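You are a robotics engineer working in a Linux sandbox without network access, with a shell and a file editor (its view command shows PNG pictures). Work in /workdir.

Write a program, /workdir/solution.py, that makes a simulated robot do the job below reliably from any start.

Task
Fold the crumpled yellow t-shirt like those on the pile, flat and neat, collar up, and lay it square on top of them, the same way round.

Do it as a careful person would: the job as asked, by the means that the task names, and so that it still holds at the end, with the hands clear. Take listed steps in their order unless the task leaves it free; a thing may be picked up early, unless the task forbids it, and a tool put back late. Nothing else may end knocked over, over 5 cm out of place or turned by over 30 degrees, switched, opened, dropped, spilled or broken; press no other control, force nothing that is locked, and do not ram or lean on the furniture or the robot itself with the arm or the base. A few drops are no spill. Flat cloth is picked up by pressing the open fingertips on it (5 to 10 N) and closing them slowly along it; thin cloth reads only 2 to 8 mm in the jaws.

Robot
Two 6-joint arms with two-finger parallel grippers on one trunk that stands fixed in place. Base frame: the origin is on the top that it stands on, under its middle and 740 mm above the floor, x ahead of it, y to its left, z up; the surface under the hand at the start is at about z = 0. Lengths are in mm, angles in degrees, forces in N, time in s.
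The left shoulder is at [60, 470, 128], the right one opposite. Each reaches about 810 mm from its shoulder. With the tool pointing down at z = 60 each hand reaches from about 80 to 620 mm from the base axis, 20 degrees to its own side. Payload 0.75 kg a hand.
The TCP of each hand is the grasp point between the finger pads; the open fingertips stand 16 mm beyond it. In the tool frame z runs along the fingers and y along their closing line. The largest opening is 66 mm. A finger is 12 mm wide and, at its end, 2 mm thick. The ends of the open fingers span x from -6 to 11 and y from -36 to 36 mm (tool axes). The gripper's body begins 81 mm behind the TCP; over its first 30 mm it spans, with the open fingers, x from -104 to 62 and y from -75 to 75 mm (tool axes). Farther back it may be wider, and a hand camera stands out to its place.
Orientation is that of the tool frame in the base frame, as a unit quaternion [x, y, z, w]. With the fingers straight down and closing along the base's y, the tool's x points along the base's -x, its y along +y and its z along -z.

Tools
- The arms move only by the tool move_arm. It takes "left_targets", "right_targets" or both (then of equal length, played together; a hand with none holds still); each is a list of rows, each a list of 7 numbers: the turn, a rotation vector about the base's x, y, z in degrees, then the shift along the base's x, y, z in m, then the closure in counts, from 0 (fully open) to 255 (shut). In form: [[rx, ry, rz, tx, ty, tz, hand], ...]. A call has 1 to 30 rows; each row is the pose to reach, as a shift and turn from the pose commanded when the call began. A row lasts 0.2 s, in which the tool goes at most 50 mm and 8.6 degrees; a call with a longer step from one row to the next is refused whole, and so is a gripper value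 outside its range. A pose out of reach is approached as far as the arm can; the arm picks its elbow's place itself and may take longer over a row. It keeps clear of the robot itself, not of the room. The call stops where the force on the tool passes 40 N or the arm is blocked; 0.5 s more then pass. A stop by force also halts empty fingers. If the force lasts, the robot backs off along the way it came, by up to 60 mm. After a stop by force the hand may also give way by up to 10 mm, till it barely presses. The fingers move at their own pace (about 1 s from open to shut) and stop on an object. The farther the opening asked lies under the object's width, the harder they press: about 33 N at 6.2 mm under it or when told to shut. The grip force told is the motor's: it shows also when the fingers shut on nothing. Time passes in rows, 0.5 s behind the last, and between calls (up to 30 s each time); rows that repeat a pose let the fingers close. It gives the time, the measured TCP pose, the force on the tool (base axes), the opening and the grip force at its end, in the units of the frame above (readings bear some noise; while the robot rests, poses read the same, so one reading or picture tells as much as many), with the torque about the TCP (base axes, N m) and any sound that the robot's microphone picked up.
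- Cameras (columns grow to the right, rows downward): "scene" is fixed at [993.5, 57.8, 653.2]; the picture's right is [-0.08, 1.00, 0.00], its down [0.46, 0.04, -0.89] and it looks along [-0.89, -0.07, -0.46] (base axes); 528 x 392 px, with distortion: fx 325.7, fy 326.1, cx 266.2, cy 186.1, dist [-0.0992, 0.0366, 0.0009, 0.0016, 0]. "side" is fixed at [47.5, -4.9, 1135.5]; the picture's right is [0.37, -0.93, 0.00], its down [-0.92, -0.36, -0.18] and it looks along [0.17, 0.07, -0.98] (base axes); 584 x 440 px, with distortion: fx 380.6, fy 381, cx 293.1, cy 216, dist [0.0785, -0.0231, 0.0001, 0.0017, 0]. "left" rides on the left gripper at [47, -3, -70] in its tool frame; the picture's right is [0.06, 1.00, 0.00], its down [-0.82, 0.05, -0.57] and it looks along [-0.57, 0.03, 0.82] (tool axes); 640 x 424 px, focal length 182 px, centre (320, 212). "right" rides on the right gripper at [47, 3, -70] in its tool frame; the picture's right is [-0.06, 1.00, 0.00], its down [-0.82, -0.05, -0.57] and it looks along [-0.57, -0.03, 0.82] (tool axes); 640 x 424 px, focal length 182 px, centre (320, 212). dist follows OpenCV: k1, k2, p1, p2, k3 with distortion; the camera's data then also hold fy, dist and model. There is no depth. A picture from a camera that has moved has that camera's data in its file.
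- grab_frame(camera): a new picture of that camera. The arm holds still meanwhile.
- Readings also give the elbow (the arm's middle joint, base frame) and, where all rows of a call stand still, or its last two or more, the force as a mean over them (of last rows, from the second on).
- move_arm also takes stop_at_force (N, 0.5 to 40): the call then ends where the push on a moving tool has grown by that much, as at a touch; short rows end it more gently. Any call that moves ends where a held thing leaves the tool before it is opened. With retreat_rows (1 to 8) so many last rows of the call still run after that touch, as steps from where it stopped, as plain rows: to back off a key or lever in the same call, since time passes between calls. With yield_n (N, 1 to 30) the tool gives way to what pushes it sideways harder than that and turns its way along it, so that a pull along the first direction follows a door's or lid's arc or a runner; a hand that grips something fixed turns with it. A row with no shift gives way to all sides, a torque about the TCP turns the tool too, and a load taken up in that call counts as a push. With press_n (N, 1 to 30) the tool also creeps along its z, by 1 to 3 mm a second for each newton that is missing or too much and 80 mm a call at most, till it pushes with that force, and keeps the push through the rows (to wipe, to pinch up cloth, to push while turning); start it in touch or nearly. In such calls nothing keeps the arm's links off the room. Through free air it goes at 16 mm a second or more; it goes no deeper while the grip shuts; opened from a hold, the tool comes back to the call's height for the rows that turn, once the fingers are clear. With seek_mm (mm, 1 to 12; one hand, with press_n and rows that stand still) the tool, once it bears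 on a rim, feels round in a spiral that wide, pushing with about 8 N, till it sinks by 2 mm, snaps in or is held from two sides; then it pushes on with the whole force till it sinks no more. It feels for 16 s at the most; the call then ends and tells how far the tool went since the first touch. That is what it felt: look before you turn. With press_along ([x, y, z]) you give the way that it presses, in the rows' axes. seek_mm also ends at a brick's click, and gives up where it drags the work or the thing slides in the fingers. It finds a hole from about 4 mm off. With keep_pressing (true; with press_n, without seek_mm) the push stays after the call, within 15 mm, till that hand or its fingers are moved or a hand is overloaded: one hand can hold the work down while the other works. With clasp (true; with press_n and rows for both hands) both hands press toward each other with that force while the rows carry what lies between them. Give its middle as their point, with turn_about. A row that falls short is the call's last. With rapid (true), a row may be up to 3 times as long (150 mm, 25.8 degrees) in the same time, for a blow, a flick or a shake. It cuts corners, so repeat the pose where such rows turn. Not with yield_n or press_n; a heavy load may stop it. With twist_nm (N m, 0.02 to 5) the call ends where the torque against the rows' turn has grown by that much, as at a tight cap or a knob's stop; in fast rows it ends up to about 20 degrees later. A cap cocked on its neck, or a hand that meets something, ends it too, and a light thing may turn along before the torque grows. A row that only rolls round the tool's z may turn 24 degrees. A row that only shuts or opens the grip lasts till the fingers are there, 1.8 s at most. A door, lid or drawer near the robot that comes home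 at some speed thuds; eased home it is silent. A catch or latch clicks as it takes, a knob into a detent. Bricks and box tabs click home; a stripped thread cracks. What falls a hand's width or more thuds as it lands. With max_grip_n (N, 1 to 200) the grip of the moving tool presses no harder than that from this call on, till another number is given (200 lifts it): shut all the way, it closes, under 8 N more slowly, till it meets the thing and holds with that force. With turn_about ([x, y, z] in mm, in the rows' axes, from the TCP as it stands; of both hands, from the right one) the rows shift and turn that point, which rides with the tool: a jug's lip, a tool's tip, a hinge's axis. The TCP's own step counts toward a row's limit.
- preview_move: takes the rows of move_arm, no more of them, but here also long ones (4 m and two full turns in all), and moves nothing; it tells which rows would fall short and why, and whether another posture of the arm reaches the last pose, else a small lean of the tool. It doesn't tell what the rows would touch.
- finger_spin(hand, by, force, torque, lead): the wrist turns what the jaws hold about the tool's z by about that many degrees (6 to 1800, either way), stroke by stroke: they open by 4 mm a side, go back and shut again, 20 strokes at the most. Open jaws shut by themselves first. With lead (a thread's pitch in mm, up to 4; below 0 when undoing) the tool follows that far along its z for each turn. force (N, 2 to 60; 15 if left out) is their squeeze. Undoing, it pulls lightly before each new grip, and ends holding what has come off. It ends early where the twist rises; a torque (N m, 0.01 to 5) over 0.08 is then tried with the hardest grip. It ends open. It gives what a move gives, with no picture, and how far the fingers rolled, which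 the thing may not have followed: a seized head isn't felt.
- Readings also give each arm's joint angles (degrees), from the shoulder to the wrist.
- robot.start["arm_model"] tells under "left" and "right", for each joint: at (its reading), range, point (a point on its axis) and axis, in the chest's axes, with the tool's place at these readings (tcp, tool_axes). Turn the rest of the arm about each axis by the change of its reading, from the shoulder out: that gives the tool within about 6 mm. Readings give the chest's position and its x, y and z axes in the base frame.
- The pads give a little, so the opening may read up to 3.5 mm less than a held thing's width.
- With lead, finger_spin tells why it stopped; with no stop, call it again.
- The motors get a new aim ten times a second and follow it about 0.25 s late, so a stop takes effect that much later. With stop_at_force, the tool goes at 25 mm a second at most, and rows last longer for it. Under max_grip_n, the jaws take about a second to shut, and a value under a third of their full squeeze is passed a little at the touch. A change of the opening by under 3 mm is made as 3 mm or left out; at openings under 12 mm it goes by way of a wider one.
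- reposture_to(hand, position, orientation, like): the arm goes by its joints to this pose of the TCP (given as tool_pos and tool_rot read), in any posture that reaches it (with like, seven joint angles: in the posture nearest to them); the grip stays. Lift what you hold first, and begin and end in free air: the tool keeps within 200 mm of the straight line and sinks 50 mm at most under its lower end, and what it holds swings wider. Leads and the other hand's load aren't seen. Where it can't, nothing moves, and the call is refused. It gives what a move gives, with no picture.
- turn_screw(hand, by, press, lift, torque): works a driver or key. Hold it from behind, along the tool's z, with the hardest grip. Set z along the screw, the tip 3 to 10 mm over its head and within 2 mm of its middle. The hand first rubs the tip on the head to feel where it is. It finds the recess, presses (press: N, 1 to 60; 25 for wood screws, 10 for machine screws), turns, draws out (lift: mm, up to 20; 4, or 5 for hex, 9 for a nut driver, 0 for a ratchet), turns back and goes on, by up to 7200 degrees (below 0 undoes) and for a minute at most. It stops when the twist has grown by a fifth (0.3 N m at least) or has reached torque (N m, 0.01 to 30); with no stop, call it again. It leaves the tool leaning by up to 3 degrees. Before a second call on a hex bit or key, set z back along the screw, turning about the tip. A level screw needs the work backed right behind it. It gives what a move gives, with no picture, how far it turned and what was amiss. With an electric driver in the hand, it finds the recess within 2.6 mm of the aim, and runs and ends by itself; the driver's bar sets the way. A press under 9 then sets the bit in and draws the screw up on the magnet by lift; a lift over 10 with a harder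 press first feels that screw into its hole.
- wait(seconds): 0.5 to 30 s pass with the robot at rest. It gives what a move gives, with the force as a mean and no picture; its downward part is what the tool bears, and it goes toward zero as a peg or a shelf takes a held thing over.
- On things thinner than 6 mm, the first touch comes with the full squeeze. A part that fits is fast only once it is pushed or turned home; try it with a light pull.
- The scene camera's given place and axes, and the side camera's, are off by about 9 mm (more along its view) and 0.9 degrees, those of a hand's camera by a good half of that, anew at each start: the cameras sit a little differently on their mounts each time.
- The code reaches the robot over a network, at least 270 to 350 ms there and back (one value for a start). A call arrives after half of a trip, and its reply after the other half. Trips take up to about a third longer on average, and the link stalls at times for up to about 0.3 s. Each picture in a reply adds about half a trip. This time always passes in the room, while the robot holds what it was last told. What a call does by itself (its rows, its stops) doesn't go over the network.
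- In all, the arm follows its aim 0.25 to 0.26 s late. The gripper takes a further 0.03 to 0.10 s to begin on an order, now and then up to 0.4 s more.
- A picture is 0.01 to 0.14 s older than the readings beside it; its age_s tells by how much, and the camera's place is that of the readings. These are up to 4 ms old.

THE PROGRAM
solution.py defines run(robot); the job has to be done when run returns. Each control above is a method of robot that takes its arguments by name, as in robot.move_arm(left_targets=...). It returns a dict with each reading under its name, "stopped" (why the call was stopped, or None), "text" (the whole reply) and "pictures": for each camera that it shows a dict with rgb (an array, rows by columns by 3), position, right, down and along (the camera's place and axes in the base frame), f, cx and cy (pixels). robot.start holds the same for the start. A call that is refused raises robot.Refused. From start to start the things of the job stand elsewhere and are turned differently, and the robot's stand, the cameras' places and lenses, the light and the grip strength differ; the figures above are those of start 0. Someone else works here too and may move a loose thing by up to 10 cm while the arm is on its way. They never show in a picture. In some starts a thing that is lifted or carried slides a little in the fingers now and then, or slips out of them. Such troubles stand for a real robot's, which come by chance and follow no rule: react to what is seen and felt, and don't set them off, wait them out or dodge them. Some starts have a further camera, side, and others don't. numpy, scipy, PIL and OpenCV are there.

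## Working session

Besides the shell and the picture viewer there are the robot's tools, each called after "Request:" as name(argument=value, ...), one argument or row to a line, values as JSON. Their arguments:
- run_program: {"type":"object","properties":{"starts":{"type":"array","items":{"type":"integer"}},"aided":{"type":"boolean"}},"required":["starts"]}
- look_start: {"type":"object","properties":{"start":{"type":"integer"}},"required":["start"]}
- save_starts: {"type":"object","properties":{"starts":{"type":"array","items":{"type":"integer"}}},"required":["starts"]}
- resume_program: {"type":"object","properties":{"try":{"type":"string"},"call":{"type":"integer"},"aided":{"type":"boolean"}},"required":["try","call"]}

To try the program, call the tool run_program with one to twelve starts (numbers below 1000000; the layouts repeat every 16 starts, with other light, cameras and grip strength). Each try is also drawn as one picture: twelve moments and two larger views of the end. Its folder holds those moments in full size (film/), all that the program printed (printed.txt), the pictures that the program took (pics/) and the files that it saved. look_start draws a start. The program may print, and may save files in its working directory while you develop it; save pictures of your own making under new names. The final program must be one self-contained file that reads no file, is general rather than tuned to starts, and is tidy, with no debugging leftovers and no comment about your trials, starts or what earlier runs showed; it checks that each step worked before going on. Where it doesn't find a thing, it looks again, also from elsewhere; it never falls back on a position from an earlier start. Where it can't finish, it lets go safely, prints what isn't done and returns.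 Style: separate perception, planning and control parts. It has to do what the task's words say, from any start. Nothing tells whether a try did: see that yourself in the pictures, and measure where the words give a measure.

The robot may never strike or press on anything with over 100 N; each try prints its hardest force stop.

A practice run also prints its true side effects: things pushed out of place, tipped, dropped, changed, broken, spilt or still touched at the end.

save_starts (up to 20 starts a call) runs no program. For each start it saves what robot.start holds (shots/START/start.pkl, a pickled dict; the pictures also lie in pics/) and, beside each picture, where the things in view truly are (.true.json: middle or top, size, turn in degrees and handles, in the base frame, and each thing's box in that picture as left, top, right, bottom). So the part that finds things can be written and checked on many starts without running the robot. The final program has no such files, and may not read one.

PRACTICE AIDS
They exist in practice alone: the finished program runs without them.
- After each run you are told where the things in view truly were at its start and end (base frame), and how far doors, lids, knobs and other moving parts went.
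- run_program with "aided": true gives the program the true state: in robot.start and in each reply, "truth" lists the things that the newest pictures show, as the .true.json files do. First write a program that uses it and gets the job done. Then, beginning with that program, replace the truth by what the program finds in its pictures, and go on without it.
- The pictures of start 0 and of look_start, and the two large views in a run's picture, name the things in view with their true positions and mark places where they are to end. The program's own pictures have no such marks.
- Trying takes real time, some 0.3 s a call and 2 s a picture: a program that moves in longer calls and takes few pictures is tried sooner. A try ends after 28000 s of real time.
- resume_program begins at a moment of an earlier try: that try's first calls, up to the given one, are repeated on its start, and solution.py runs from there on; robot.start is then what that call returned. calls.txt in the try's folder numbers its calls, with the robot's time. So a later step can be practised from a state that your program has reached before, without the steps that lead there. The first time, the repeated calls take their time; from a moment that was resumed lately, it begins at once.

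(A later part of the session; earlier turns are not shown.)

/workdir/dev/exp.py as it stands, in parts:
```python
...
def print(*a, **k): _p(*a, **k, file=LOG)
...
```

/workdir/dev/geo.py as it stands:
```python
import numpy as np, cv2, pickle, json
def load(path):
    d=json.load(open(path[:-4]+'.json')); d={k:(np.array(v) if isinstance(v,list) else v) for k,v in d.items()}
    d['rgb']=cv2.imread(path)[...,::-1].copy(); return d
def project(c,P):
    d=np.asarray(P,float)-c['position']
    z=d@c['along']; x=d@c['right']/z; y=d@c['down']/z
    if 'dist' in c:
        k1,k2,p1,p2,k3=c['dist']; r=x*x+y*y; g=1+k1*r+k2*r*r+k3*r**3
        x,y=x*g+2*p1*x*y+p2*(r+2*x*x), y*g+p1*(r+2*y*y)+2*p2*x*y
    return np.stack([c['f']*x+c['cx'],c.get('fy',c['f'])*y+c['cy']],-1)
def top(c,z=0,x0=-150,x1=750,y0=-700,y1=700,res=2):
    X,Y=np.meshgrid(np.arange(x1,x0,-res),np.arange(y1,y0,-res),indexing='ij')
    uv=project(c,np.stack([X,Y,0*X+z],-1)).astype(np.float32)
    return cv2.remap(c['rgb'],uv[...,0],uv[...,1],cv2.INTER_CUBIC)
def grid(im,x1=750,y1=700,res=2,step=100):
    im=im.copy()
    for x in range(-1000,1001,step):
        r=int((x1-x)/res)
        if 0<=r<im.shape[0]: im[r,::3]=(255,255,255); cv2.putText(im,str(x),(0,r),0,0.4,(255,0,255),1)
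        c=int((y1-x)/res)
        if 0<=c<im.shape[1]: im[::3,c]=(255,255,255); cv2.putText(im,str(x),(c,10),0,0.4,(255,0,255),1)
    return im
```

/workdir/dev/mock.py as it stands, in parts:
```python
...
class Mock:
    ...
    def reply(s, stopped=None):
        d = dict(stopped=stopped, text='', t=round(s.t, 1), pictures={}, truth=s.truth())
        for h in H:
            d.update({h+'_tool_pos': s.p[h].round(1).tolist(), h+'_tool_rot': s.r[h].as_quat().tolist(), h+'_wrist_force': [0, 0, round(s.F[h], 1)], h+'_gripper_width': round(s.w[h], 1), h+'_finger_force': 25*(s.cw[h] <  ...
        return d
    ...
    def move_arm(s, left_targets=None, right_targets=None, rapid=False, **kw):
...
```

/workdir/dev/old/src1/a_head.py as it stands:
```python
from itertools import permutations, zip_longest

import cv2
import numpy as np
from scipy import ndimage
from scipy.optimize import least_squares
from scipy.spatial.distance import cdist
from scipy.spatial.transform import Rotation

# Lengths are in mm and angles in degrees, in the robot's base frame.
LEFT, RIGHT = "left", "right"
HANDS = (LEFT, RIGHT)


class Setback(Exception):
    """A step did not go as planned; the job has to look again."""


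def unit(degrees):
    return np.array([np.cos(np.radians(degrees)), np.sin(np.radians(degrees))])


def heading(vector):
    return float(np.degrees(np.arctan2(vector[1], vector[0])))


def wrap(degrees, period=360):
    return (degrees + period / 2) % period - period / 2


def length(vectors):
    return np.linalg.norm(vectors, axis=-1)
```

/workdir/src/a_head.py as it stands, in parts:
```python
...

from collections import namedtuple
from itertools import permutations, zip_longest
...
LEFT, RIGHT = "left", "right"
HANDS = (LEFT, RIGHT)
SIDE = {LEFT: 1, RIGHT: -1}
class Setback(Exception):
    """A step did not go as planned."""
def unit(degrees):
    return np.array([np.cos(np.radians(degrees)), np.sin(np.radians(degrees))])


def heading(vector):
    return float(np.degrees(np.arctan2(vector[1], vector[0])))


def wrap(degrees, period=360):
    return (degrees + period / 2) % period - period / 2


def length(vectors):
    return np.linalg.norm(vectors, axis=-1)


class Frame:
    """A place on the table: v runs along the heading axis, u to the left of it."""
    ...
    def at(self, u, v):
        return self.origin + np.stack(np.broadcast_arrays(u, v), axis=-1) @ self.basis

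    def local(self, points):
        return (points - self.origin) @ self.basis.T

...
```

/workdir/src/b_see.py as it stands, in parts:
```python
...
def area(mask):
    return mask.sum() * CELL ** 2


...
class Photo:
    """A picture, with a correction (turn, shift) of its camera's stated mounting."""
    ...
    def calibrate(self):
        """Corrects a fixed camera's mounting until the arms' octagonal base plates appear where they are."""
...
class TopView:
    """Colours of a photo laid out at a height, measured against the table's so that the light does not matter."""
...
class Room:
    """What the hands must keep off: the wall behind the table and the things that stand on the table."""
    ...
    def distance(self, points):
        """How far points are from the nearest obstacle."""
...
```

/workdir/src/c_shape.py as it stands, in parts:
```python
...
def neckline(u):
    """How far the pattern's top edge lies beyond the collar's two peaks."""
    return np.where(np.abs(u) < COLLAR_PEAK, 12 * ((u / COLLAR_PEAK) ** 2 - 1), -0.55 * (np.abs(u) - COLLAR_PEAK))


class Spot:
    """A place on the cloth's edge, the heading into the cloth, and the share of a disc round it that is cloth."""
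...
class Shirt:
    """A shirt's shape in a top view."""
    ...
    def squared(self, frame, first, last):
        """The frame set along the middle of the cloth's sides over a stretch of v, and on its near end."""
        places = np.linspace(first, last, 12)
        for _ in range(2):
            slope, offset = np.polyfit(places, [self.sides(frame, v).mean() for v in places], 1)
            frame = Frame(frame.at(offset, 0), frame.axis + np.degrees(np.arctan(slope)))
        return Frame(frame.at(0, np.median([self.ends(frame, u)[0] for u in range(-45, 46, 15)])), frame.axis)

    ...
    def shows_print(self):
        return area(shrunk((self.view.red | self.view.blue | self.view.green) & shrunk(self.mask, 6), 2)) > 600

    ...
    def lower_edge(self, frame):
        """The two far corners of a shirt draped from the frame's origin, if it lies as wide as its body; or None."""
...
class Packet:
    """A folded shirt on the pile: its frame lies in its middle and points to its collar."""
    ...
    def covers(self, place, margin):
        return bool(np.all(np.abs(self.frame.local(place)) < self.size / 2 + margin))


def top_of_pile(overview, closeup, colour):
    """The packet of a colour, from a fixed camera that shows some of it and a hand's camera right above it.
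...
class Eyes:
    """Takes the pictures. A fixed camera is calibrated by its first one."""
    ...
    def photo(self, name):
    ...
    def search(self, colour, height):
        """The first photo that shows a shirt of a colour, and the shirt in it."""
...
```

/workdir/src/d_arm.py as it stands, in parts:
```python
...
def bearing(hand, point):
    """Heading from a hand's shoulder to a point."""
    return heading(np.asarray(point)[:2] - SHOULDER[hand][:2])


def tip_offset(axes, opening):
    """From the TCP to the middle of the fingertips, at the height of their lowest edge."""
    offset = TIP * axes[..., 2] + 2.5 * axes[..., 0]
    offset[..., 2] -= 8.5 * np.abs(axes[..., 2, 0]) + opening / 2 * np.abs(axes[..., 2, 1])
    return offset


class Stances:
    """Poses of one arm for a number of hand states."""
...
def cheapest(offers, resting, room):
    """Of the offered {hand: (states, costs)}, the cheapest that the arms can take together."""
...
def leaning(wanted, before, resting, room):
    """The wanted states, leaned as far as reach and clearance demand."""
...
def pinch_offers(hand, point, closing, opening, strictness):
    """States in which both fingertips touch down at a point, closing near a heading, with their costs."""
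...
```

```bash
cd /workdir && cat > src/e_plan.py <<'EOF'
# ======================================================================================
# Planning: where to take the shirt and how to move it
# ======================================================================================

class Goal:
    """A waypoint of one hand's fingertips; what is left out stays as it is."""

    def __init__(self, place=(None,) * 3, yaw=None, lean=(None,) * 2, opening=None, rows=1):
        self.values = [*place, yaw, *lean, opening]
        self.rows = rows

    def after(self, state):
        return np.array([old if new is None else new for old, new in zip(state, self.values)], float)


# A pinch: how far inside the edge, how wide, how far under the surface it aims, the least thickness that
# it should catch, how much its direction matters, and how much farther in it is tried the next time.
Pinch = namedtuple("Pinch", "inset opening depth least strictness creep")
HEAP_PINCH = Pinch(inset=8, opening=30, depth=3, least=0.7, strictness=1.0, creep=10)
CORNER_PINCH = Pinch(inset=12, opening=34, depth=3, least=0.7, strictness=0.6, creep=10)
PILE_PINCH = Pinch(inset=30, opening=30, depth=-8, least=0.7, strictness=0.3, creep=8)
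HEM_PINCH = Pinch(inset=0, opening=34, depth=5, least=0.7, strictness=0.2, creep=6)
FOLD_PINCH = Pinch(inset=20, opening=44, depth=5, least=2.6, strictness=2.0, creep=0)
CREASE_PINCH = Pinch(inset=29, opening=66, depth=6, least=5.2, strictness=2.0, creep=0)

# A drape: the hands end on the frame's origin, coming from so far along it, with so much cloth hanging.
Drape = namedtuple("Drape", "frame travel hang landing")
OPENING_DRAPE = Drape(Frame((495, 130), 180), travel=345, hang=340, landing=14)

PARK = {LEFT: (300, 540, 220), RIGHT: (300, -540, 220)}
TABLE_MIDDLE = np.array([320.0, 100])
STRETCH, TUCK_LEAN, FLARE = 18.0, 25.0, 19.0


def flat_drape(pile):
    """The drape that lays the shirt out for folding: beside the pile, its collar away from the robot."""
    bed = Frame((115, np.clip(pile.shirt.points[:, 1].max() + HALF_WIDTH + 35, 20, 110)), 13)
    return Drape(bed, travel=400, hang=410, landing=8)


def lookout_path(place):
    """To where the right hand's camera looks down on a place."""
    return [Goal((place[0] + 15, place[1], 340), 0, (-15, 0), OPEN)]


def corners_to_hang_by(shirt, turn_over):
    """Sharp corners on the left come first; those on the right turn the shirt over."""
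    if turn_over:
        return sorted(shirt.corners(), key=lambda corner: corner.place[1])
    return sorted(shirt.corners(), key=lambda corner: corner.share + 0.0012 * length(corner.place - SHOULDER[LEFT][:2]))


def corners_to_change_to(shirt, holds):
    """(hand, corner) for the corners that hung lowest, those far from the other hand's hold first."""
    depths = {corner: OPENING_DRAPE.frame.local(corner.place)[1] for corner in shirt.corners()}
    least = max(130, max(depths.values()) - 45)
    changes = [(hand, corner) for hand in HANDS for corner in depths if depths[corner] > least]
    return sorted(changes, key=lambda change: -length(change[1].place - holds[RIGHT if change[0] == LEFT else LEFT]))


def hem_spots(hem):
    """Where each hand takes the hem."""
    left, right = sorted(hem, key=lambda corner: -corner.place[1])
    inward = heading(left.place - right.place) - 90
    inward += 180 * (unit(inward) @ (unit(left.inward) + unit(right.inward)) < 0)
    return {LEFT: Spot(left.inset(16), inward), RIGHT: Spot(right.inset(16), inward)}


def hanging_paths(start):
    """The left hand lets the shirt hang free, then lays it in a line across the table."""
    top = np.array([370, -10, 570])
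    return ([Goal((*start[:2], max(start[2], 2 * start[2] - 15))),
             Goal((*(0.6 * start[:2] + 0.4 * top[:2]), 280), bearing(LEFT, start), (0, 0)), Goal(top, bearing(LEFT, top))],
            [Goal((370, -15, 510)), Goal((350, 260, 280), -45), Goal((335, 480, 80)), Goal((330, 540, 25))])


def draping_paths(drape, states, span, yaws=None):
    """Both hands raise the cloth between them, then lower it while they move away from where it lands."""
    frame, top = drape.frame, drape.hang + 55
    left, right = states[LEFT][:2], states[RIGHT][:2]
    turn = wrap(frame.axis + 90 - heading(left - right), 180)
    halfway = Frame(((left + right) / 2 + frame.at(0, drape.travel)) / 2, frame.axis - turn / 2)
    rise, fall = {}, {}
    for hand in HANDS:
        u = frame.side(hand) * span / 2
        yaw = yaws[hand] if yaws else 0.8 * bearing(hand, frame.at(u, drape.travel / 2))
        rise[hand] = [Goal((*halfway.at(0.96 * u, 0), 0.68 * top), (yaw + states[hand][YAW]) / 2, (0, 0)),
                      Goal((*frame.at(u, drape.travel), top), yaw)]
        fall[hand] = [Goal((*frame.at(u, share * drape.travel), height))
                      for share, height in ((1, drape.hang + 15), (0.8, 0.9 * drape.hang), (0.12, 60), (0, drape.landing))]
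    return rise, fall


def flat_frame(shirt, bed):
    """The frame of a shirt that lies flat: from the middle of its hem to that of its collar."""
    frame = shirt.squared(bed, 30, 120)
    hem, neck = frame.at(shirt.sides(frame, 45).mean(), 0), bed.at(*shirt.neck(bed))
    if length(neck - hem) < SHIRT_LENGTH - 50 or abs(np.ptp(shirt.sides(frame, 100)) - 2 * HALF_WIDTH) > 35:
        raise Setback("the shirt does not lie flat")
    return Frame(hem, heading(neck - hem))


def fold_line(shirt, frame, side, half_width, first):
    """For tucking one side under: the spots that the hands take, where they end, and the way to the middle."""
    far, near = np.sort(side * shirt.sides(frame, 45))
    beyond = HALF_WIDTH if first else half_width + 3
    at_hem = side * ((near - HALF_WIDTH) + (far + beyond)) / 2 + side * half_width
    at_shoulder = shirt.neck(frame, side)[0] + side * (half_width - COLLAR_PEAK)
    hem = frame.at(at_hem, shirt.ends(frame, at_hem)[0])
    shoulder = frame.at(at_shoulder, shirt.ends(frame, at_shoulder)[1])
    line = Frame(frame.at(at_hem, 0 if first else shirt.ends(frame, -50 * side)[0]), heading(shoulder - hem))
    reach = SHIRT_LENGTH + neckline(half_width) + STRETCH
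    spots = {RIGHT: Spot(hem, line.axis), LEFT: Spot(shoulder, line.axis + 180)}
    ends = {RIGHT: line.at(0, FOLD_PINCH.inset), LEFT: line.at(0, reach - FOLD_PINCH.inset)}
    return spots, ends, -side * line.basis[0]


def tucking_paths(ends, inward, states):
    """The fold line is lifted until the flap hangs, then brought back low, so that the flap is left underneath."""
    lift, lay = {}, {}
    for hand, end in ends.items():
        lift[hand] = [Goal((*end + inset * inward, height)) for inset, height in ((25, 55), (100, 125), (185, 165))]
        lay[hand] = [Goal((*end + inset * inward, height), lean=states[hand][LEAN] + share * TUCK_LEAN * inward)
                     for inset, height, share in ((190, 118, 0), (135, 108, 0), (95, 44, 0.5), (36, 38, 1), (0, 8, 1))]
    return lift, lay


def strip_faults(shirt, frame, pile):
    """What is amiss with the shirt once both sides are tucked under."""
    neck = shirt.neck(frame)
    sides = np.array([shirt.sides(frame, v) for v in np.linspace(25, neck[1] - 50, 12)])
    return [fault for fault, found in (
        ("the strip is not as wide as it should be", abs(np.median(np.ptp(sides, axis=1)) + FLARE - pile.size[0]) > 22),
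        ("the strip's sides are not straight", np.abs(sides - np.median(sides, axis=0)).max() > 16),
        ("the collar is not in the strip's middle", abs(neck[0]) > 18)) if found]


def crease_spots(shirt, frame, pile):
    """Where the hands take the strip, so that the part with the collar is as long as the pile."""
    v = shirt.neck(frame)[1] - pile.size[1] - 4
    right, left = shirt.sides(frame, v)
    return {LEFT: Spot(frame.at(left, v), frame.axis - 90), RIGHT: Spot(frame.at(right, v), frame.axis + 90)}


def stacking_paths(frame, states, pile):
    """The strip is lifted until it hangs double, then laid on the pile from the collar's end on."""
    lift, lay = {}, {}
    span, crease = length(states[LEFT][:2] - states[RIGHT][:2]), -pile.size[1] / 2
    for hand in HANDS:
        above = [(*pile.frame.at(SIDE[hand] * span / 2, crease + v), pile.top + height)
                 for v, height in ((280, 240), (270, 195), (210, 180), (40, 42), (21, 20))]
        lift[hand] = [Goal((None, None, 240)), Goal(above[0], states[hand][YAW] + wrap(pile.frame.axis - frame.axis))]
        lay[hand] = [Goal(place) for place in above[1:]]
    return lift, lay


def packet_faults(packet, pile):
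    """What is amiss with the folded shirt on the pile."""
    shirt, frame = packet.shirt, packet.frame
    bounds = np.percentile(pile.frame.local(shirt.points), [0.2, 99.8], axis=0)
    return [fault for fault, found in (
        ("the shirt is not the pile's size", np.abs(packet.size - pile.size - 6).max() > 23),
        ("the shirt's edges are off the pile's", np.abs(np.abs(bounds) - pile.size / 2 - 3).max() > 22),
        ("the shirt lies askew", abs(wrap(frame.axis - pile.frame.axis)) > 8),
        ("the shirt is not square", area(shirt.mask) < 0.85 * np.prod(packet.size)),
        ("the collar is not in the middle", abs(shirt.neck(frame)[0]) > 18)) if found]


def lowering_paths(places):
    """Whatever hangs from the hands is carried to the middle of the table and lowered there."""
    shift = TABLE_MIDDLE - np.mean(list(places.values()), axis=0)[:2]
    return {hand: [Goal((None, None, max(place[2], 420))), Goal((*place[:2] + shift, None)), Goal((None, None, 50))]
            for hand, place in places.items()}


EOF
cat > src/f_ctl.py <<'EOF'
# ======================================================================================
# Control: the hands
# ======================================================================================

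ROW_SHIFT, ROW_TURN, MAX_ROWS = 49.0, 8.4, 30


def rows_along(route, pace, least):
    """Evenly timed rows along a route of {hand: state}, none longer than the pace allows."""
    states = {hand: np.array([stop[hand] for stop in route]) for hand in route[0]}
    effort = np.zeros(len(route) - 1)
    for hand in states:
        stances = Stances(hand, states[hand])
        turns = np.degrees((stances.rotation[1:] * stances.rotation[:-1].inv()).magnitude())
        effort = np.max([effort, length(np.diff(stances.tcp, axis=0)) / ROW_SHIFT, turns / ROW_TURN], axis=0)
    effort = np.r_[0, np.cumsum(effort / pace + 1e-6)]
    count = max(least, int(np.ceil(1.02 * effort[-1])))
    return [{hand: np.array([np.interp(done, effort, column) for column in states[hand].T]) for hand in states}
            for done in np.linspace(0, effort[-1], count + 1)[1:]]


class Hands:
    """Moves the two hands along fingertip paths.

    It keeps each hand's wanted state and its commanded one, which leans as far as the arm needs."""

    def __init__(self, robot):
        self.robot, self.reply, self.room = robot, robot.start, Room()
        self.wanted, self.state = {}, {}
        for hand in HANDS:
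            self.adopt_reading(hand, 0.0 if self.reply[f"{hand}_finger_force"] > 5 else min(OPEN, self.width(hand)))

    def width(self, hand):
        return self.reply[f"{hand}_gripper_width"]

    def holds(self, hand):
        return self.state[hand][OPENING] == 0 and self.width(hand) > 0.7

    def place(self, hand):
        """Where the fingertips were told to be."""
        return self.state[hand][PLACE].copy()

    def span(self):
        return length(self.place(LEFT)[:2] - self.place(RIGHT)[:2])

    def lag(self, hand):
        """How far the hand stands off its command."""
        return np.array(self.reply[f"{hand}_tool_pos"]) - Stances(hand, self.state[hand]).tcp[0]

    def others(self, hands):
        return {hand: self.state[hand] for hand in HANDS if hand not in hands}

    def adopt_reading(self, hand, opening):
        position = np.array(self.reply[f"{hand}_tool_pos"])
        axes = Rotation.from_quat(self.reply[f"{hand}_tool_rot"]).as_matrix()
        lean = heading([-axes[2, 2], length(axes[:2, 2])]) * unit(heading(axes[:, 2]))
        closing = Rotation.from_rotvec([-lean[1], lean[0], 0], degrees=True).apply(axes[:, 1])
        ahead = bearing(hand, position)
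        yaw = ahead + wrap(heading(closing) - 90 - ahead)
        self.wanted[hand] = self.state[hand] = np.r_[position + tip_offset(axes, opening), yaw, lean, opening]

    def move(self, paths, pace=1.0):
        """Plays {hand: [Goal, ...]} together; raises Setback if a hand is stopped or falls short."""
        rows, wanted = self.plan(paths, pace)
        for first in range(0, len(rows), MAX_ROWS):
            self.play(rows[first:first + MAX_ROWS], rapid=pace > 1)
        self.wanted.update(wanted)

    def carry(self, paths, pace=1.0):
        """A move at whose end its hands must still hold the shirt."""
        self.move(paths, pace)
        for hand in paths:
            if not self.holds(hand):
                raise Setback(f"the shirt slipped from the {hand} hand")

    def plan(self, paths, pace):
        """Rows of {hand: state}, and the states wanted at the end."""
        wanted, now = ({hand: states[hand] for hand in paths} for states in (self.wanted, self.state))
        rows = []
        for goals in zip_longest(*paths.values(), fillvalue=Goal()):
            ends = {hand: goal.after(wanted[hand]) for hand, goal in zip(paths, goals)}
            parts = 1 + int(max(length(ends[hand][PLACE] - wanted[hand][PLACE]) for hand in paths) / 60)
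            route = [now]
            for share in np.arange(1, parts + 1) / parts:
                between = {hand: wanted[hand] + share * (ends[hand] - wanted[hand]) for hand in paths}
                route.append(leaning(between, route[-1], self.others(paths), self.room))
            rows += rows_along(route, pace, max(goal.rows for goal in goals))
            wanted, now = ends, route[-1]
        return rows, wanted

    def play(self, rows, rapid):
        arguments = {"rapid": True} if rapid else {}
        for hand in rows[0]:
            start, stances = Stances(hand, self.state[hand]), Stances(hand, [row[hand] for row in rows])
            arguments[f"{hand}_targets"] = np.c_[
                (stances.rotation * start.rotation[0].inv()).as_rotvec(degrees=True), (stances.tcp - start.tcp) / 1000,
                np.clip(255 * (1 - stances.states[:, OPENING] / OPEN), 0, 255)].tolist()
        try:
            self.reply = self.robot.move_arm(**arguments)
        except self.robot.Refused as refusal:
            raise Setback(f"a move was refused: {refusal}")
        self.state.update(rows[-1])
        self.wanted.update(rows[-1])
        astray = [hand for hand in rows[0] if length(self.lag(hand)) > 45]
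        if self.reply["stopped"] or astray:
            for hand in rows[0]:
                self.adopt_reading(hand, self.state[hand][OPENING])
            raise Setback(self.reply["stopped"] or f"the {astray[0]} hand fell short")

    def pinch_states(self, spots, pinch, floor):
        return cheapest({hand: pinch_offers(hand, np.r_[spot.inset(pinch.inset), floor + 25], spot.inward + 90,
                                            pinch.opening, pinch.strictness) for hand, spot in spots.items()},
                        self.others(spots), self.room)

    def reaches(self, hand, spot, pinch, floor=0.0):
        try:
            return bool(self.pinch_states({hand: spot}, pinch, floor))
        except Setback:
            return False

    def pinch(self, spots, pinch, floor=0.0):
        """Presses the open fingertips on the cloth and closes them; tries again, firmer, where they catch too little."""
        for attempt in range(3):
            states = self.pinch_states(spots, pinch, floor)
            approach = {}
            for hand, state in states.items():
                if attempt:
                    approach[hand] = [Goal(opening=pinch.opening), Goal((*state[:2], floor + 26), state[YAW], state[LEAN])]
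                else:
                    approach[hand] = [Goal((None, None, max(self.place(hand)[2], floor + 85))),
                                      Goal((*state[:2], floor + 85), state[YAW], state[LEAN], pinch.opening),
                                      Goal((None, None, floor + 22), rows=2)]
            self.move(approach, pace=2)
            aims = {hand: state[:2] - 0.8 * np.clip(self.lag(hand)[:2], -8, 8) for hand, state in states.items()}
            self.move({hand: [Goal((*aim, floor - pinch.depth), rows=2), Goal(), Goal(opening=0), Goal((*aim, floor + 15))]
                       for hand, aim in aims.items()})
            spots = {hand: spot for hand, spot in spots.items()
                     if self.width(hand) <= pinch.least and not (attempt and self.holds(hand))}
            if not spots:
                return
            pinch = pinch._replace(inset=pinch.inset + pinch.creep, opening=min(OPEN, pinch.opening + 10),
                                   depth=pinch.depth + 4)
        raise Setback("the fingers did not catch the cloth")

    def release(self, hands=HANDS, opening=34):
        self.move({hand: [Goal(opening=opening), Goal(self.place(hand) + (0, 0, 55))] for hand in hands})

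    def park(self, hands=HANDS):
        """Raises the hands, opens them and takes them out of the cameras' way."""
        paths = {}
        for hand in hands:
            place = self.place(hand)
            place[:2] += 0.15 * (PARK[hand][:2] - place[:2])
            paths[hand] = [Goal((*place[:2], max(place[2], 150))), Goal(PARK[hand], 0, (0, 0), OPEN)]
        self.move(paths, pace=1.8)

    def put_down(self):
        """Lays down whatever the hands hold and clears the table of them, as far as they can be moved."""
        holding = {hand: self.place(hand) for hand in HANDS if self.holds(hand)}
        steps = [partial(self.park, [hand]) for hand in HANDS if hand not in holding]
        if holding:
            steps += [partial(self.move, lowering_paths(holding), 1.5), partial(self.release, holding)]
        shut = [hand for hand in HANDS if self.state[hand][OPENING] == 0 and hand not in holding]
        for step in [partial(self.release, shut)] * bool(shut) + steps + [self.park]:
            with suppress(Setback):
                step()


EOF
cat > src/g_job.py <<'EOF'
# ======================================================================================
# Control: the job
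# ======================================================================================

STRICT_ATTEMPTS, LENIENT_ATTEMPTS = 4, 2


class Job:
    def __init__(self, robot):
        self.eyes, self.hands = Eyes(robot), Hands(robot)
        self.pile = None
        self.face_down = False

    def carry_out(self):
        """Folds and stacks the shirt, anew if it comes out badly; returns what is amiss in the end."""
        self.hands.park()
        self.hands.room = Room(self.eyes.shirt().view)
        faults = []
        for attempt in range(STRICT_ATTEMPTS + LENIENT_ATTEMPTS):
            strict = attempt < STRICT_ATTEMPTS
            try:
                faults = self.fold_and_stack(strict)
                if not faults or not strict:
                    break
            except Setback as setback:
                faults = ["the shirt is not folded and stacked", str(setback)]
                self.hands.put_down()
        return faults

    def fold_and_stack(self, strict):
        self.pile = self.pile or self.view_pile("red")
        shirt, frame = self.spread()
        for side in (-1, 1):
            shirt = self.tuck(shirt, frame, side, first=side < 0)
        frame = shirt.squared(frame, 40, 370)
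        faults = strip_faults(shirt, frame, self.pile)
        if faults and strict:
            raise Setback(faults[0])
        self.pile = self.view_pile("red")
        self.stack(shirt, frame)
        return packet_faults(self.view_pile("yellow"), self.pile)

    def view_pile(self, colour):
        """The packet on top of the pile, looked at from afar and from right above."""
        overview, shirt = self.eyes.search(colour, self.pile.top if self.pile else 0.0)
        place = shirt.points.mean(axis=0)
        for tries_left in (1, 0):
            self.hands.move({RIGHT: lookout_path(place)}, pace=1.5)
            closeup = self.eyes.photo(RIGHT)
            self.hands.park([RIGHT])
            try:
                return top_of_pile(overview, closeup, colour)
            except Setback:
                if not tries_left:
                    raise
            overview, place = self.eyes.search(colour, 0.0)[0], place - (0, 40)

    def spread(self):
        """Brings the shirt flat and face up beside the pile; returns it with its frame."""
        drape, shirt = flat_drape(self.pile), self.eyes.shirt()
        hem = None if self.face_down else shirt.hem()
        for tries_left in (2, 1, 0):
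            self.drape_by_hem(hem or self.open_out(shirt), drape)
            shirt = self.eyes.shirt()
            self.face_down = not shirt.shows_print()
            try:
                if self.face_down:
                    raise Setback("the shirt lies face down")
                return shirt, flat_frame(shirt, drape.frame)
            except Setback:
                if not tries_left:
                    raise
            hem = None if self.face_down else shirt.hem()

    def open_out(self, shirt):
        """Opens the shirt between the hands, changing corners until its hem shows; returns the hem's corners."""
        self.take_both_ends(shirt)
        for changes_left in (3, 2, 1, 0):
            self.drape(OPENING_DRAPE, min(self.hands.span() + 5, 480))
            shirt = self.eyes.shirt()
            hem = shirt.hem() or shirt.lower_edge(OPENING_DRAPE.frame)
            if hem:
                self.hands.release()
                return hem
            changes = corners_to_change_to(shirt, {hand: self.hands.place(hand)[:2] for hand in HANDS})
            changes = [change for change in changes if self.hands.reaches(*change, CORNER_PINCH)]
            if not changes or not changes_left:
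                raise Setback("the shirt's hem does not show")
            hand, corner = changes[0]
            self.hands.release([hand])
            self.hands.pinch({hand: corner}, CORNER_PINCH)

    def take_both_ends(self, shirt):
        """The left hand hangs the shirt and lays it in a line; the right one takes the end that hung lowest."""
        corners = corners_to_hang_by(shirt, self.face_down)
        for _ in range(3):
            if self.pile.covers(shirt.points.mean(axis=0), margin=30):
                corners = corners_to_hang_by(self.eyes.shirt(self.pile.top + 20), False)
            if not self.take_corner(LEFT, corners):
                self.take_corner(RIGHT, corners)
                raise Setback("the shirt lay out of the left hand's reach")
            rise, fall = hanging_paths(self.hands.place(LEFT))
            self.hands.carry({LEFT: rise}, pace=1.6)
            self.hands.carry({LEFT: fall}, pace=1.2)
            shirt, hold = self.eyes.shirt(), self.hands.place(LEFT)[:2]
            corners = sorted(shirt.corners(), key=lambda corner: -length(corner.place - hold))
            for corner in corners:
                if length(corner.place - hold) > 400 and self.hands.reaches(RIGHT, corner, CORNER_PINCH):
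                    self.hands.pinch({RIGHT: corner}, CORNER_PINCH)
                    return
            self.hands.release([LEFT])
        raise Setback("the shirt does not hang out to its length")

    def take_corner(self, hand, corners):
        """Pinches the first of the corners that the hand reaches, on the pile or clear of it; False if there is none."""
        for corner in corners:
            if self.pile.covers(corner.inset(PILE_PINCH.inset), margin=-8):
                pinch, floor = PILE_PINCH, self.pile.top
            elif self.pile.covers(corner.inset(HEAP_PINCH.inset), margin=30):
                continue
            else:
                pinch, floor = HEAP_PINCH, 0.0
            if self.hands.reaches(hand, corner, pinch, floor):
                self.hands.pinch({hand: corner}, pinch, floor)
                return True
        return False

    def drape(self, drape, span, yaws=None):
        rise, fall = draping_paths(drape, self.hands.wanted, span, yaws)
        self.hands.carry(rise, pace=1.4)
        self.hands.carry(fall)

    def drape_by_hem(self, hem, drape):
        spots = hem_spots(hem)
        self.hands.pinch(spots, HEM_PINCH)
        turn = wrap(drape.frame.axis + 90 - heading(spots[LEFT].place - spots[RIGHT].place))
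        self.drape(drape, self.hands.span() - 10, {hand: self.hands.wanted[hand][YAW] + turn for hand in HANDS})
        self.hands.release()
        self.hands.park()

    def tuck(self, shirt, frame, side, first):
        """Tucks one side of the shirt under it; returns the shirt as it lies then."""
        spots, ends, inward = fold_line(shirt, frame, side, (self.pile.size[0] - FLARE) / 2, first)
        self.hands.pinch(spots, FOLD_PINCH)
        for paths in tucking_paths(ends, inward, self.hands.wanted):
            self.hands.carry(paths)
        self.hands.release(opening=26)
        self.hands.park()
        return self.eyes.shirt(7.0)

    def stack(self, shirt, frame):
        self.hands.pinch(crease_spots(shirt, frame, self.pile), CREASE_PINCH)
        for paths in stacking_paths(frame, self.hands.wanted, self.pile):
            self.hands.carry(paths)
        self.hands.release(opening=30)
        self.hands.park()


def run(robot):
    job = Job(robot)
    try:
        faults = job.carry_out()
    except Exception as error:
        job.hands.put_down()
        faults = ["the shirt is not folded and stacked", str(error)]
    print("Not done: " + "; ".join(faults) if faults else "The shirt lies folded on the pile.")
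EOF
sed -i 's/^from collections import namedtuple/from collections import namedtuple\nfrom contextlib import suppress\nfrom functools import partial/' src/a_head.py
cat > dev/build.py <<'EOF'
import glob, sys
out = sys.argv[1] if len(sys.argv) > 1 else '/workdir/dev/sol.py'
open(out, 'w').write(''.join(open(f).read() for f in sorted(glob.glob('/workdir/src/[a-z]_*.py'))))
EOF
python3 dev/build.py && python3 -c "
import sys; sys.path.insert(0,'dev'); import sol" && wc dev/sol.py
cat > dev/tnew.py <<'EOF'
import sys, glob, re, time; sys.path.insert(0,'/workdir/dev')
import geo
from sol import *
np.set_printoptions(precision=0, suppress=True, linewidth=220)
def photos(d, cam='side'):
    fs=sorted(glob.glob(d+f'/pics/*_{cam}.png'))[1:]; P=[Photo(geo.load(f)) for f in fs]
    if cam=='side':
        P[0].calibrate()
        for p in P: p.correction=P[0].correction
    return P
if __name__=='__main__':
  for d in sorted(glob.glob('/workdir/runs/012_start*')):
    o=photos(d)[-1]; c=photos(d,'right')[-1]; t=time.time(); pile=top_of_pile(o,c,'red'); r=Room(TopView(o,4.))
    print(d[-8:],pile.frame.origin,round(pile.frame.axis,1),pile.size,round(pile.top),pile.shirt.neck(pile.frame),packet_faults(pile,pile),flat_drape(pile).frame.origin,round(area(pile.shirt.mask)/np.prod(pile.size),2),r.distance(np.array([[600,0,0],[500,-170,0],[350,-300,0],[135,-251,0.]])),round(time.time()-t,1))
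  for d in sorted(glob.glob('/workdir/runs/011_start*')):
    names=[l.split()[1] for l in open(d+'/log.txt') if l.startswith('LOOK')]; out=[]; bed=Frame((128,24),22)
    for n,p in zip(names,photos(d)):
        s=Shirt(TopView(p,4. if n!='pile' else 85.),'yellow')
        try:
            if n in('draped','apex'): out.append((bool(s.hem()),bool(s.lower_edge(OPENING_DRAPE.frame))))
            if n=='hem': fr=flat_frame(s,bed); out+=[s.shows_print(),bool(s.hem()),round(fr.axis)]
            if n in('hem','right'): sp,e,i=fold_line(s,fr,-1 if n=='hem' else 1,81,n=='hem'); out+=[fr.local(np.array([sp[RIGHT].place,sp[LEFT].place,e[RIGHT],e[LEFT]])).ravel()]
            if n=='strip': f2=s.squared(fr,40,370); out.append([x[-12:] for x in strip_faults(s,f2,pile)])
            if n=='pile': pk=Packet(s,90); out.append([x[-12:] for x in packet_faults(pk,pile)])
        except Setback as e: out.append(f'{n}: {e}')
    print(d[-2:],*out)
EOF
python3 dev/tnew.py
```

```text
 1067  6025 52193 dev/sol.pyTraceback (most recent call last):
  File "/workdir/dev/tnew.py", line 14, in <module>
    print(d[-8:],pile.frame.origin,round(pile.frame.axis,1),pile.size,round(pile.top),pile.shirt.neck(pile.frame),packet_faults(pile,pile),flat_drape(pile).frame.origin,round(area(pile.shirt.mask)/np.prod(pile.size),2),r.distance(np.array([[600,0,0],[500,-170,0],[350,-300,0],[135,-251,0.]])),round(time.time()-t,1))
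                                                                                      ~~~~~~~~~~~~~~~^^^^^^^^^^^^
  File "/workdir/dev/sol.py", line 340, in neck
    raise Setback("the collar does not show at the shirt's far end")
sol.Setback: the collar does not show at the shirt's far end
```

```bash
cd /workdir && python3 - <<'EOF'
import re
s=open('dev/tnew.py').read()
s=s.replace("from sol import *","""import types; src=open('/workdir/dev/sol.py').read().replace("if misfit > 3.4:","MIS.append(round(float(misfit),1))\\n        if misfit > 9:"); MIS=[]; exec(src)""")
s=s.replace("round(time.time()-t,1))","MIS[-1])").replace("print(d[-2:],*out)","print(d[-2:],*out,MIS[-5:])")
open('dev/tnew.py','w').write(s)
EOF
python3 dev/tnew.py
```

```text
2_start0 [ 134. -255.] 1.3 [181. 219.] 52 [  4. 116.] [] [115.  27.] 0.95 [ 34.  42.  32. 247.] 3.5
_start12 [ 135. -255.] 1.6 [180. 218.] 62 [ -8. 115.] [] [115.  27.] 0.95 [ 34.  46.  32. 248.] 3.5
_start15 [ 132. -252.] 1.8 [178. 215.] 69 [ 12. 114.] [] [115.  29.] 0.95 [ 32.  46.  30. 247.] 3.5
_start17 [ 135. -262.] 1.1 [183. 221.] 49 [ -2. 118.] [] [115.  21.] 0.94 [ 36.  46.  32. 248.] 3.5
_start18 [ 134. -254.] 1.3 [180. 217.] 59 [  8. 116.] [] [115.  29.] 0.95 [ 34.  42.  32. 248.] 3.3
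_start20 [ 138. -252.] 0.8 [180. 218.] 50 [ -8. 116.] [] [115.  29.] 0.95 [ 34.  44.  32. 248.] 3.5
_start27 [ 135. -256.] 1.4 [179. 218.] 60 [ -8. 116.] [] [115.  27.] 0.95 [ 34.  46.  34. 249.] 3.5
_start29 [ 135. -258.] 1.5 [179. 219.] 55 [ -2. 117.] [] [115.  25.] 0.95 [ 34.  46.  32. 248.] 3.4
_start32 [ 135. -254.] 1.5 [179. 215.] 61 [  0. 116.] [] [115.  29.] 0.95 [ 34.  42.  32. 246.] 3.3
_start35 [ 133. -251.] 1.4 [177. 213.] 71 [ -8. 113.] [] [115.  29.] 0.95 [ 32.  44.  32. 246.] 3.4
start888 [ 132. -250.] 1.0 [176. 212.] 84 [ -6. 112.] [] [115.  31.] 0.95 [ 36.  42.  32. 248.] 3.3
start999 [ 128. -252.] 0.9 [177. 214.] 69 [  6. 114.] [] [115.  27.] 0.95 [ 32.  42.  28. 244.] 3.4
16 (False, False) [3.4, 3.3, 3.3, 3.4, 3.4]
18 (False, True) True False 24 [-79. -12. -79. 365. -79.  20. -79. 405.] [ 64.   6.  47. 398.  63.  11.  46. 396.] ["rip's middle"] [" pile's size", "f the pile's", 'n the middle'] [0.9, 0.9, 0.9, 2.5, 3.3]
19 (True, True) True True 24 [-81.  -3. -79. 393. -81.  20. -79. 405.] [ 70.  -5.  79. 416.  70.  15.  79. 400.] [] [] [0.9, 0.7, 0.6, 3.1, 1.7]
20 (True, True) True True 21 [-82.  -1. -77. 376. -82.  20. -77. 405.] [ 51.   0.  85. 409.  53.  34.  85. 417.] [] [" pile's size", "f the pile's"] [1.6, 1.3, 0.6, 1.2, 3.5]
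21 (False, False) (False, True) True False 23 [-83.  -4. -83. 401. -83.  20. -83. 405.] [ 66.  -3.  45. 413.  65.  19.  46. 404.] [] ["f the pile's", 'n the middle'] [1.9, 1.1, 1.8, 0.9, 3.6]
22 (True, True) True True 22 [-83.  -1. -79. 381. -82.  20. -79. 405.] [ 62.  -5.  79. 409.  62.  20.  79. 404.] [] ["f the pile's"] [0.8, 0.6, 0.7, 0.7, 3.2]
23 (True, True) True False 29 [-80. -16. -75. 377. -80.  20. -75. 405.] [ 57.  12.  73. 422.  57.  33.  73. 417.] ['it should be', "rip's middle"] [" pile's size", "f the pile's"] [1.8, 0.9, 1.4, 1.7, 1.2]
24 (False, False) (False, True) True True 14 [-81.   3. -81. 373. -81.  20. -81. 405.] [ 60. -16.  67. 396.  60.  11.  67. 396.] [] [" pile's size"] [1.0, 0.9, 0.6, 1.1, 3.4]
25 (True, True) True False 27 [-80.  -5. -71. 399. -79.  20. -71. 405.] [ 54.  -3.  73. 407.  55.  20.  73. 405.] [] ["f the pile's"] [3.4, 1.5, 0.7, 2.0, 3.5]
26 (True, True) True True 25 [-83.  -8. -81. 381. -83.  20. -81. 405.] [ 57.   3.  61. 413.  57.  19.  61. 404.] [] [" pile's size"] [0.6, 0.9, 0.7, 1.1, 2.8]
27 (True, True) True True 30 [-83. -12. -79. 381. -83.  20. -79. 405.] [ 59.  -7.  71. 400.  60.  13.  71. 398.] ['not straight'] ["f the pile's"] [1.2, 0.6, 1.3, 0.9, 3.7]
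29 (False, True) True False 23 [-79.  -6. -83. 375. -80.  20. -83. 405.] [ 52.   2.  55. 413.  53.  18.  55. 403.] ['it should be'] [" pile's size", "f the pile's"] [0.8, 0.7, 0.8, 1.0, 1.3]
```

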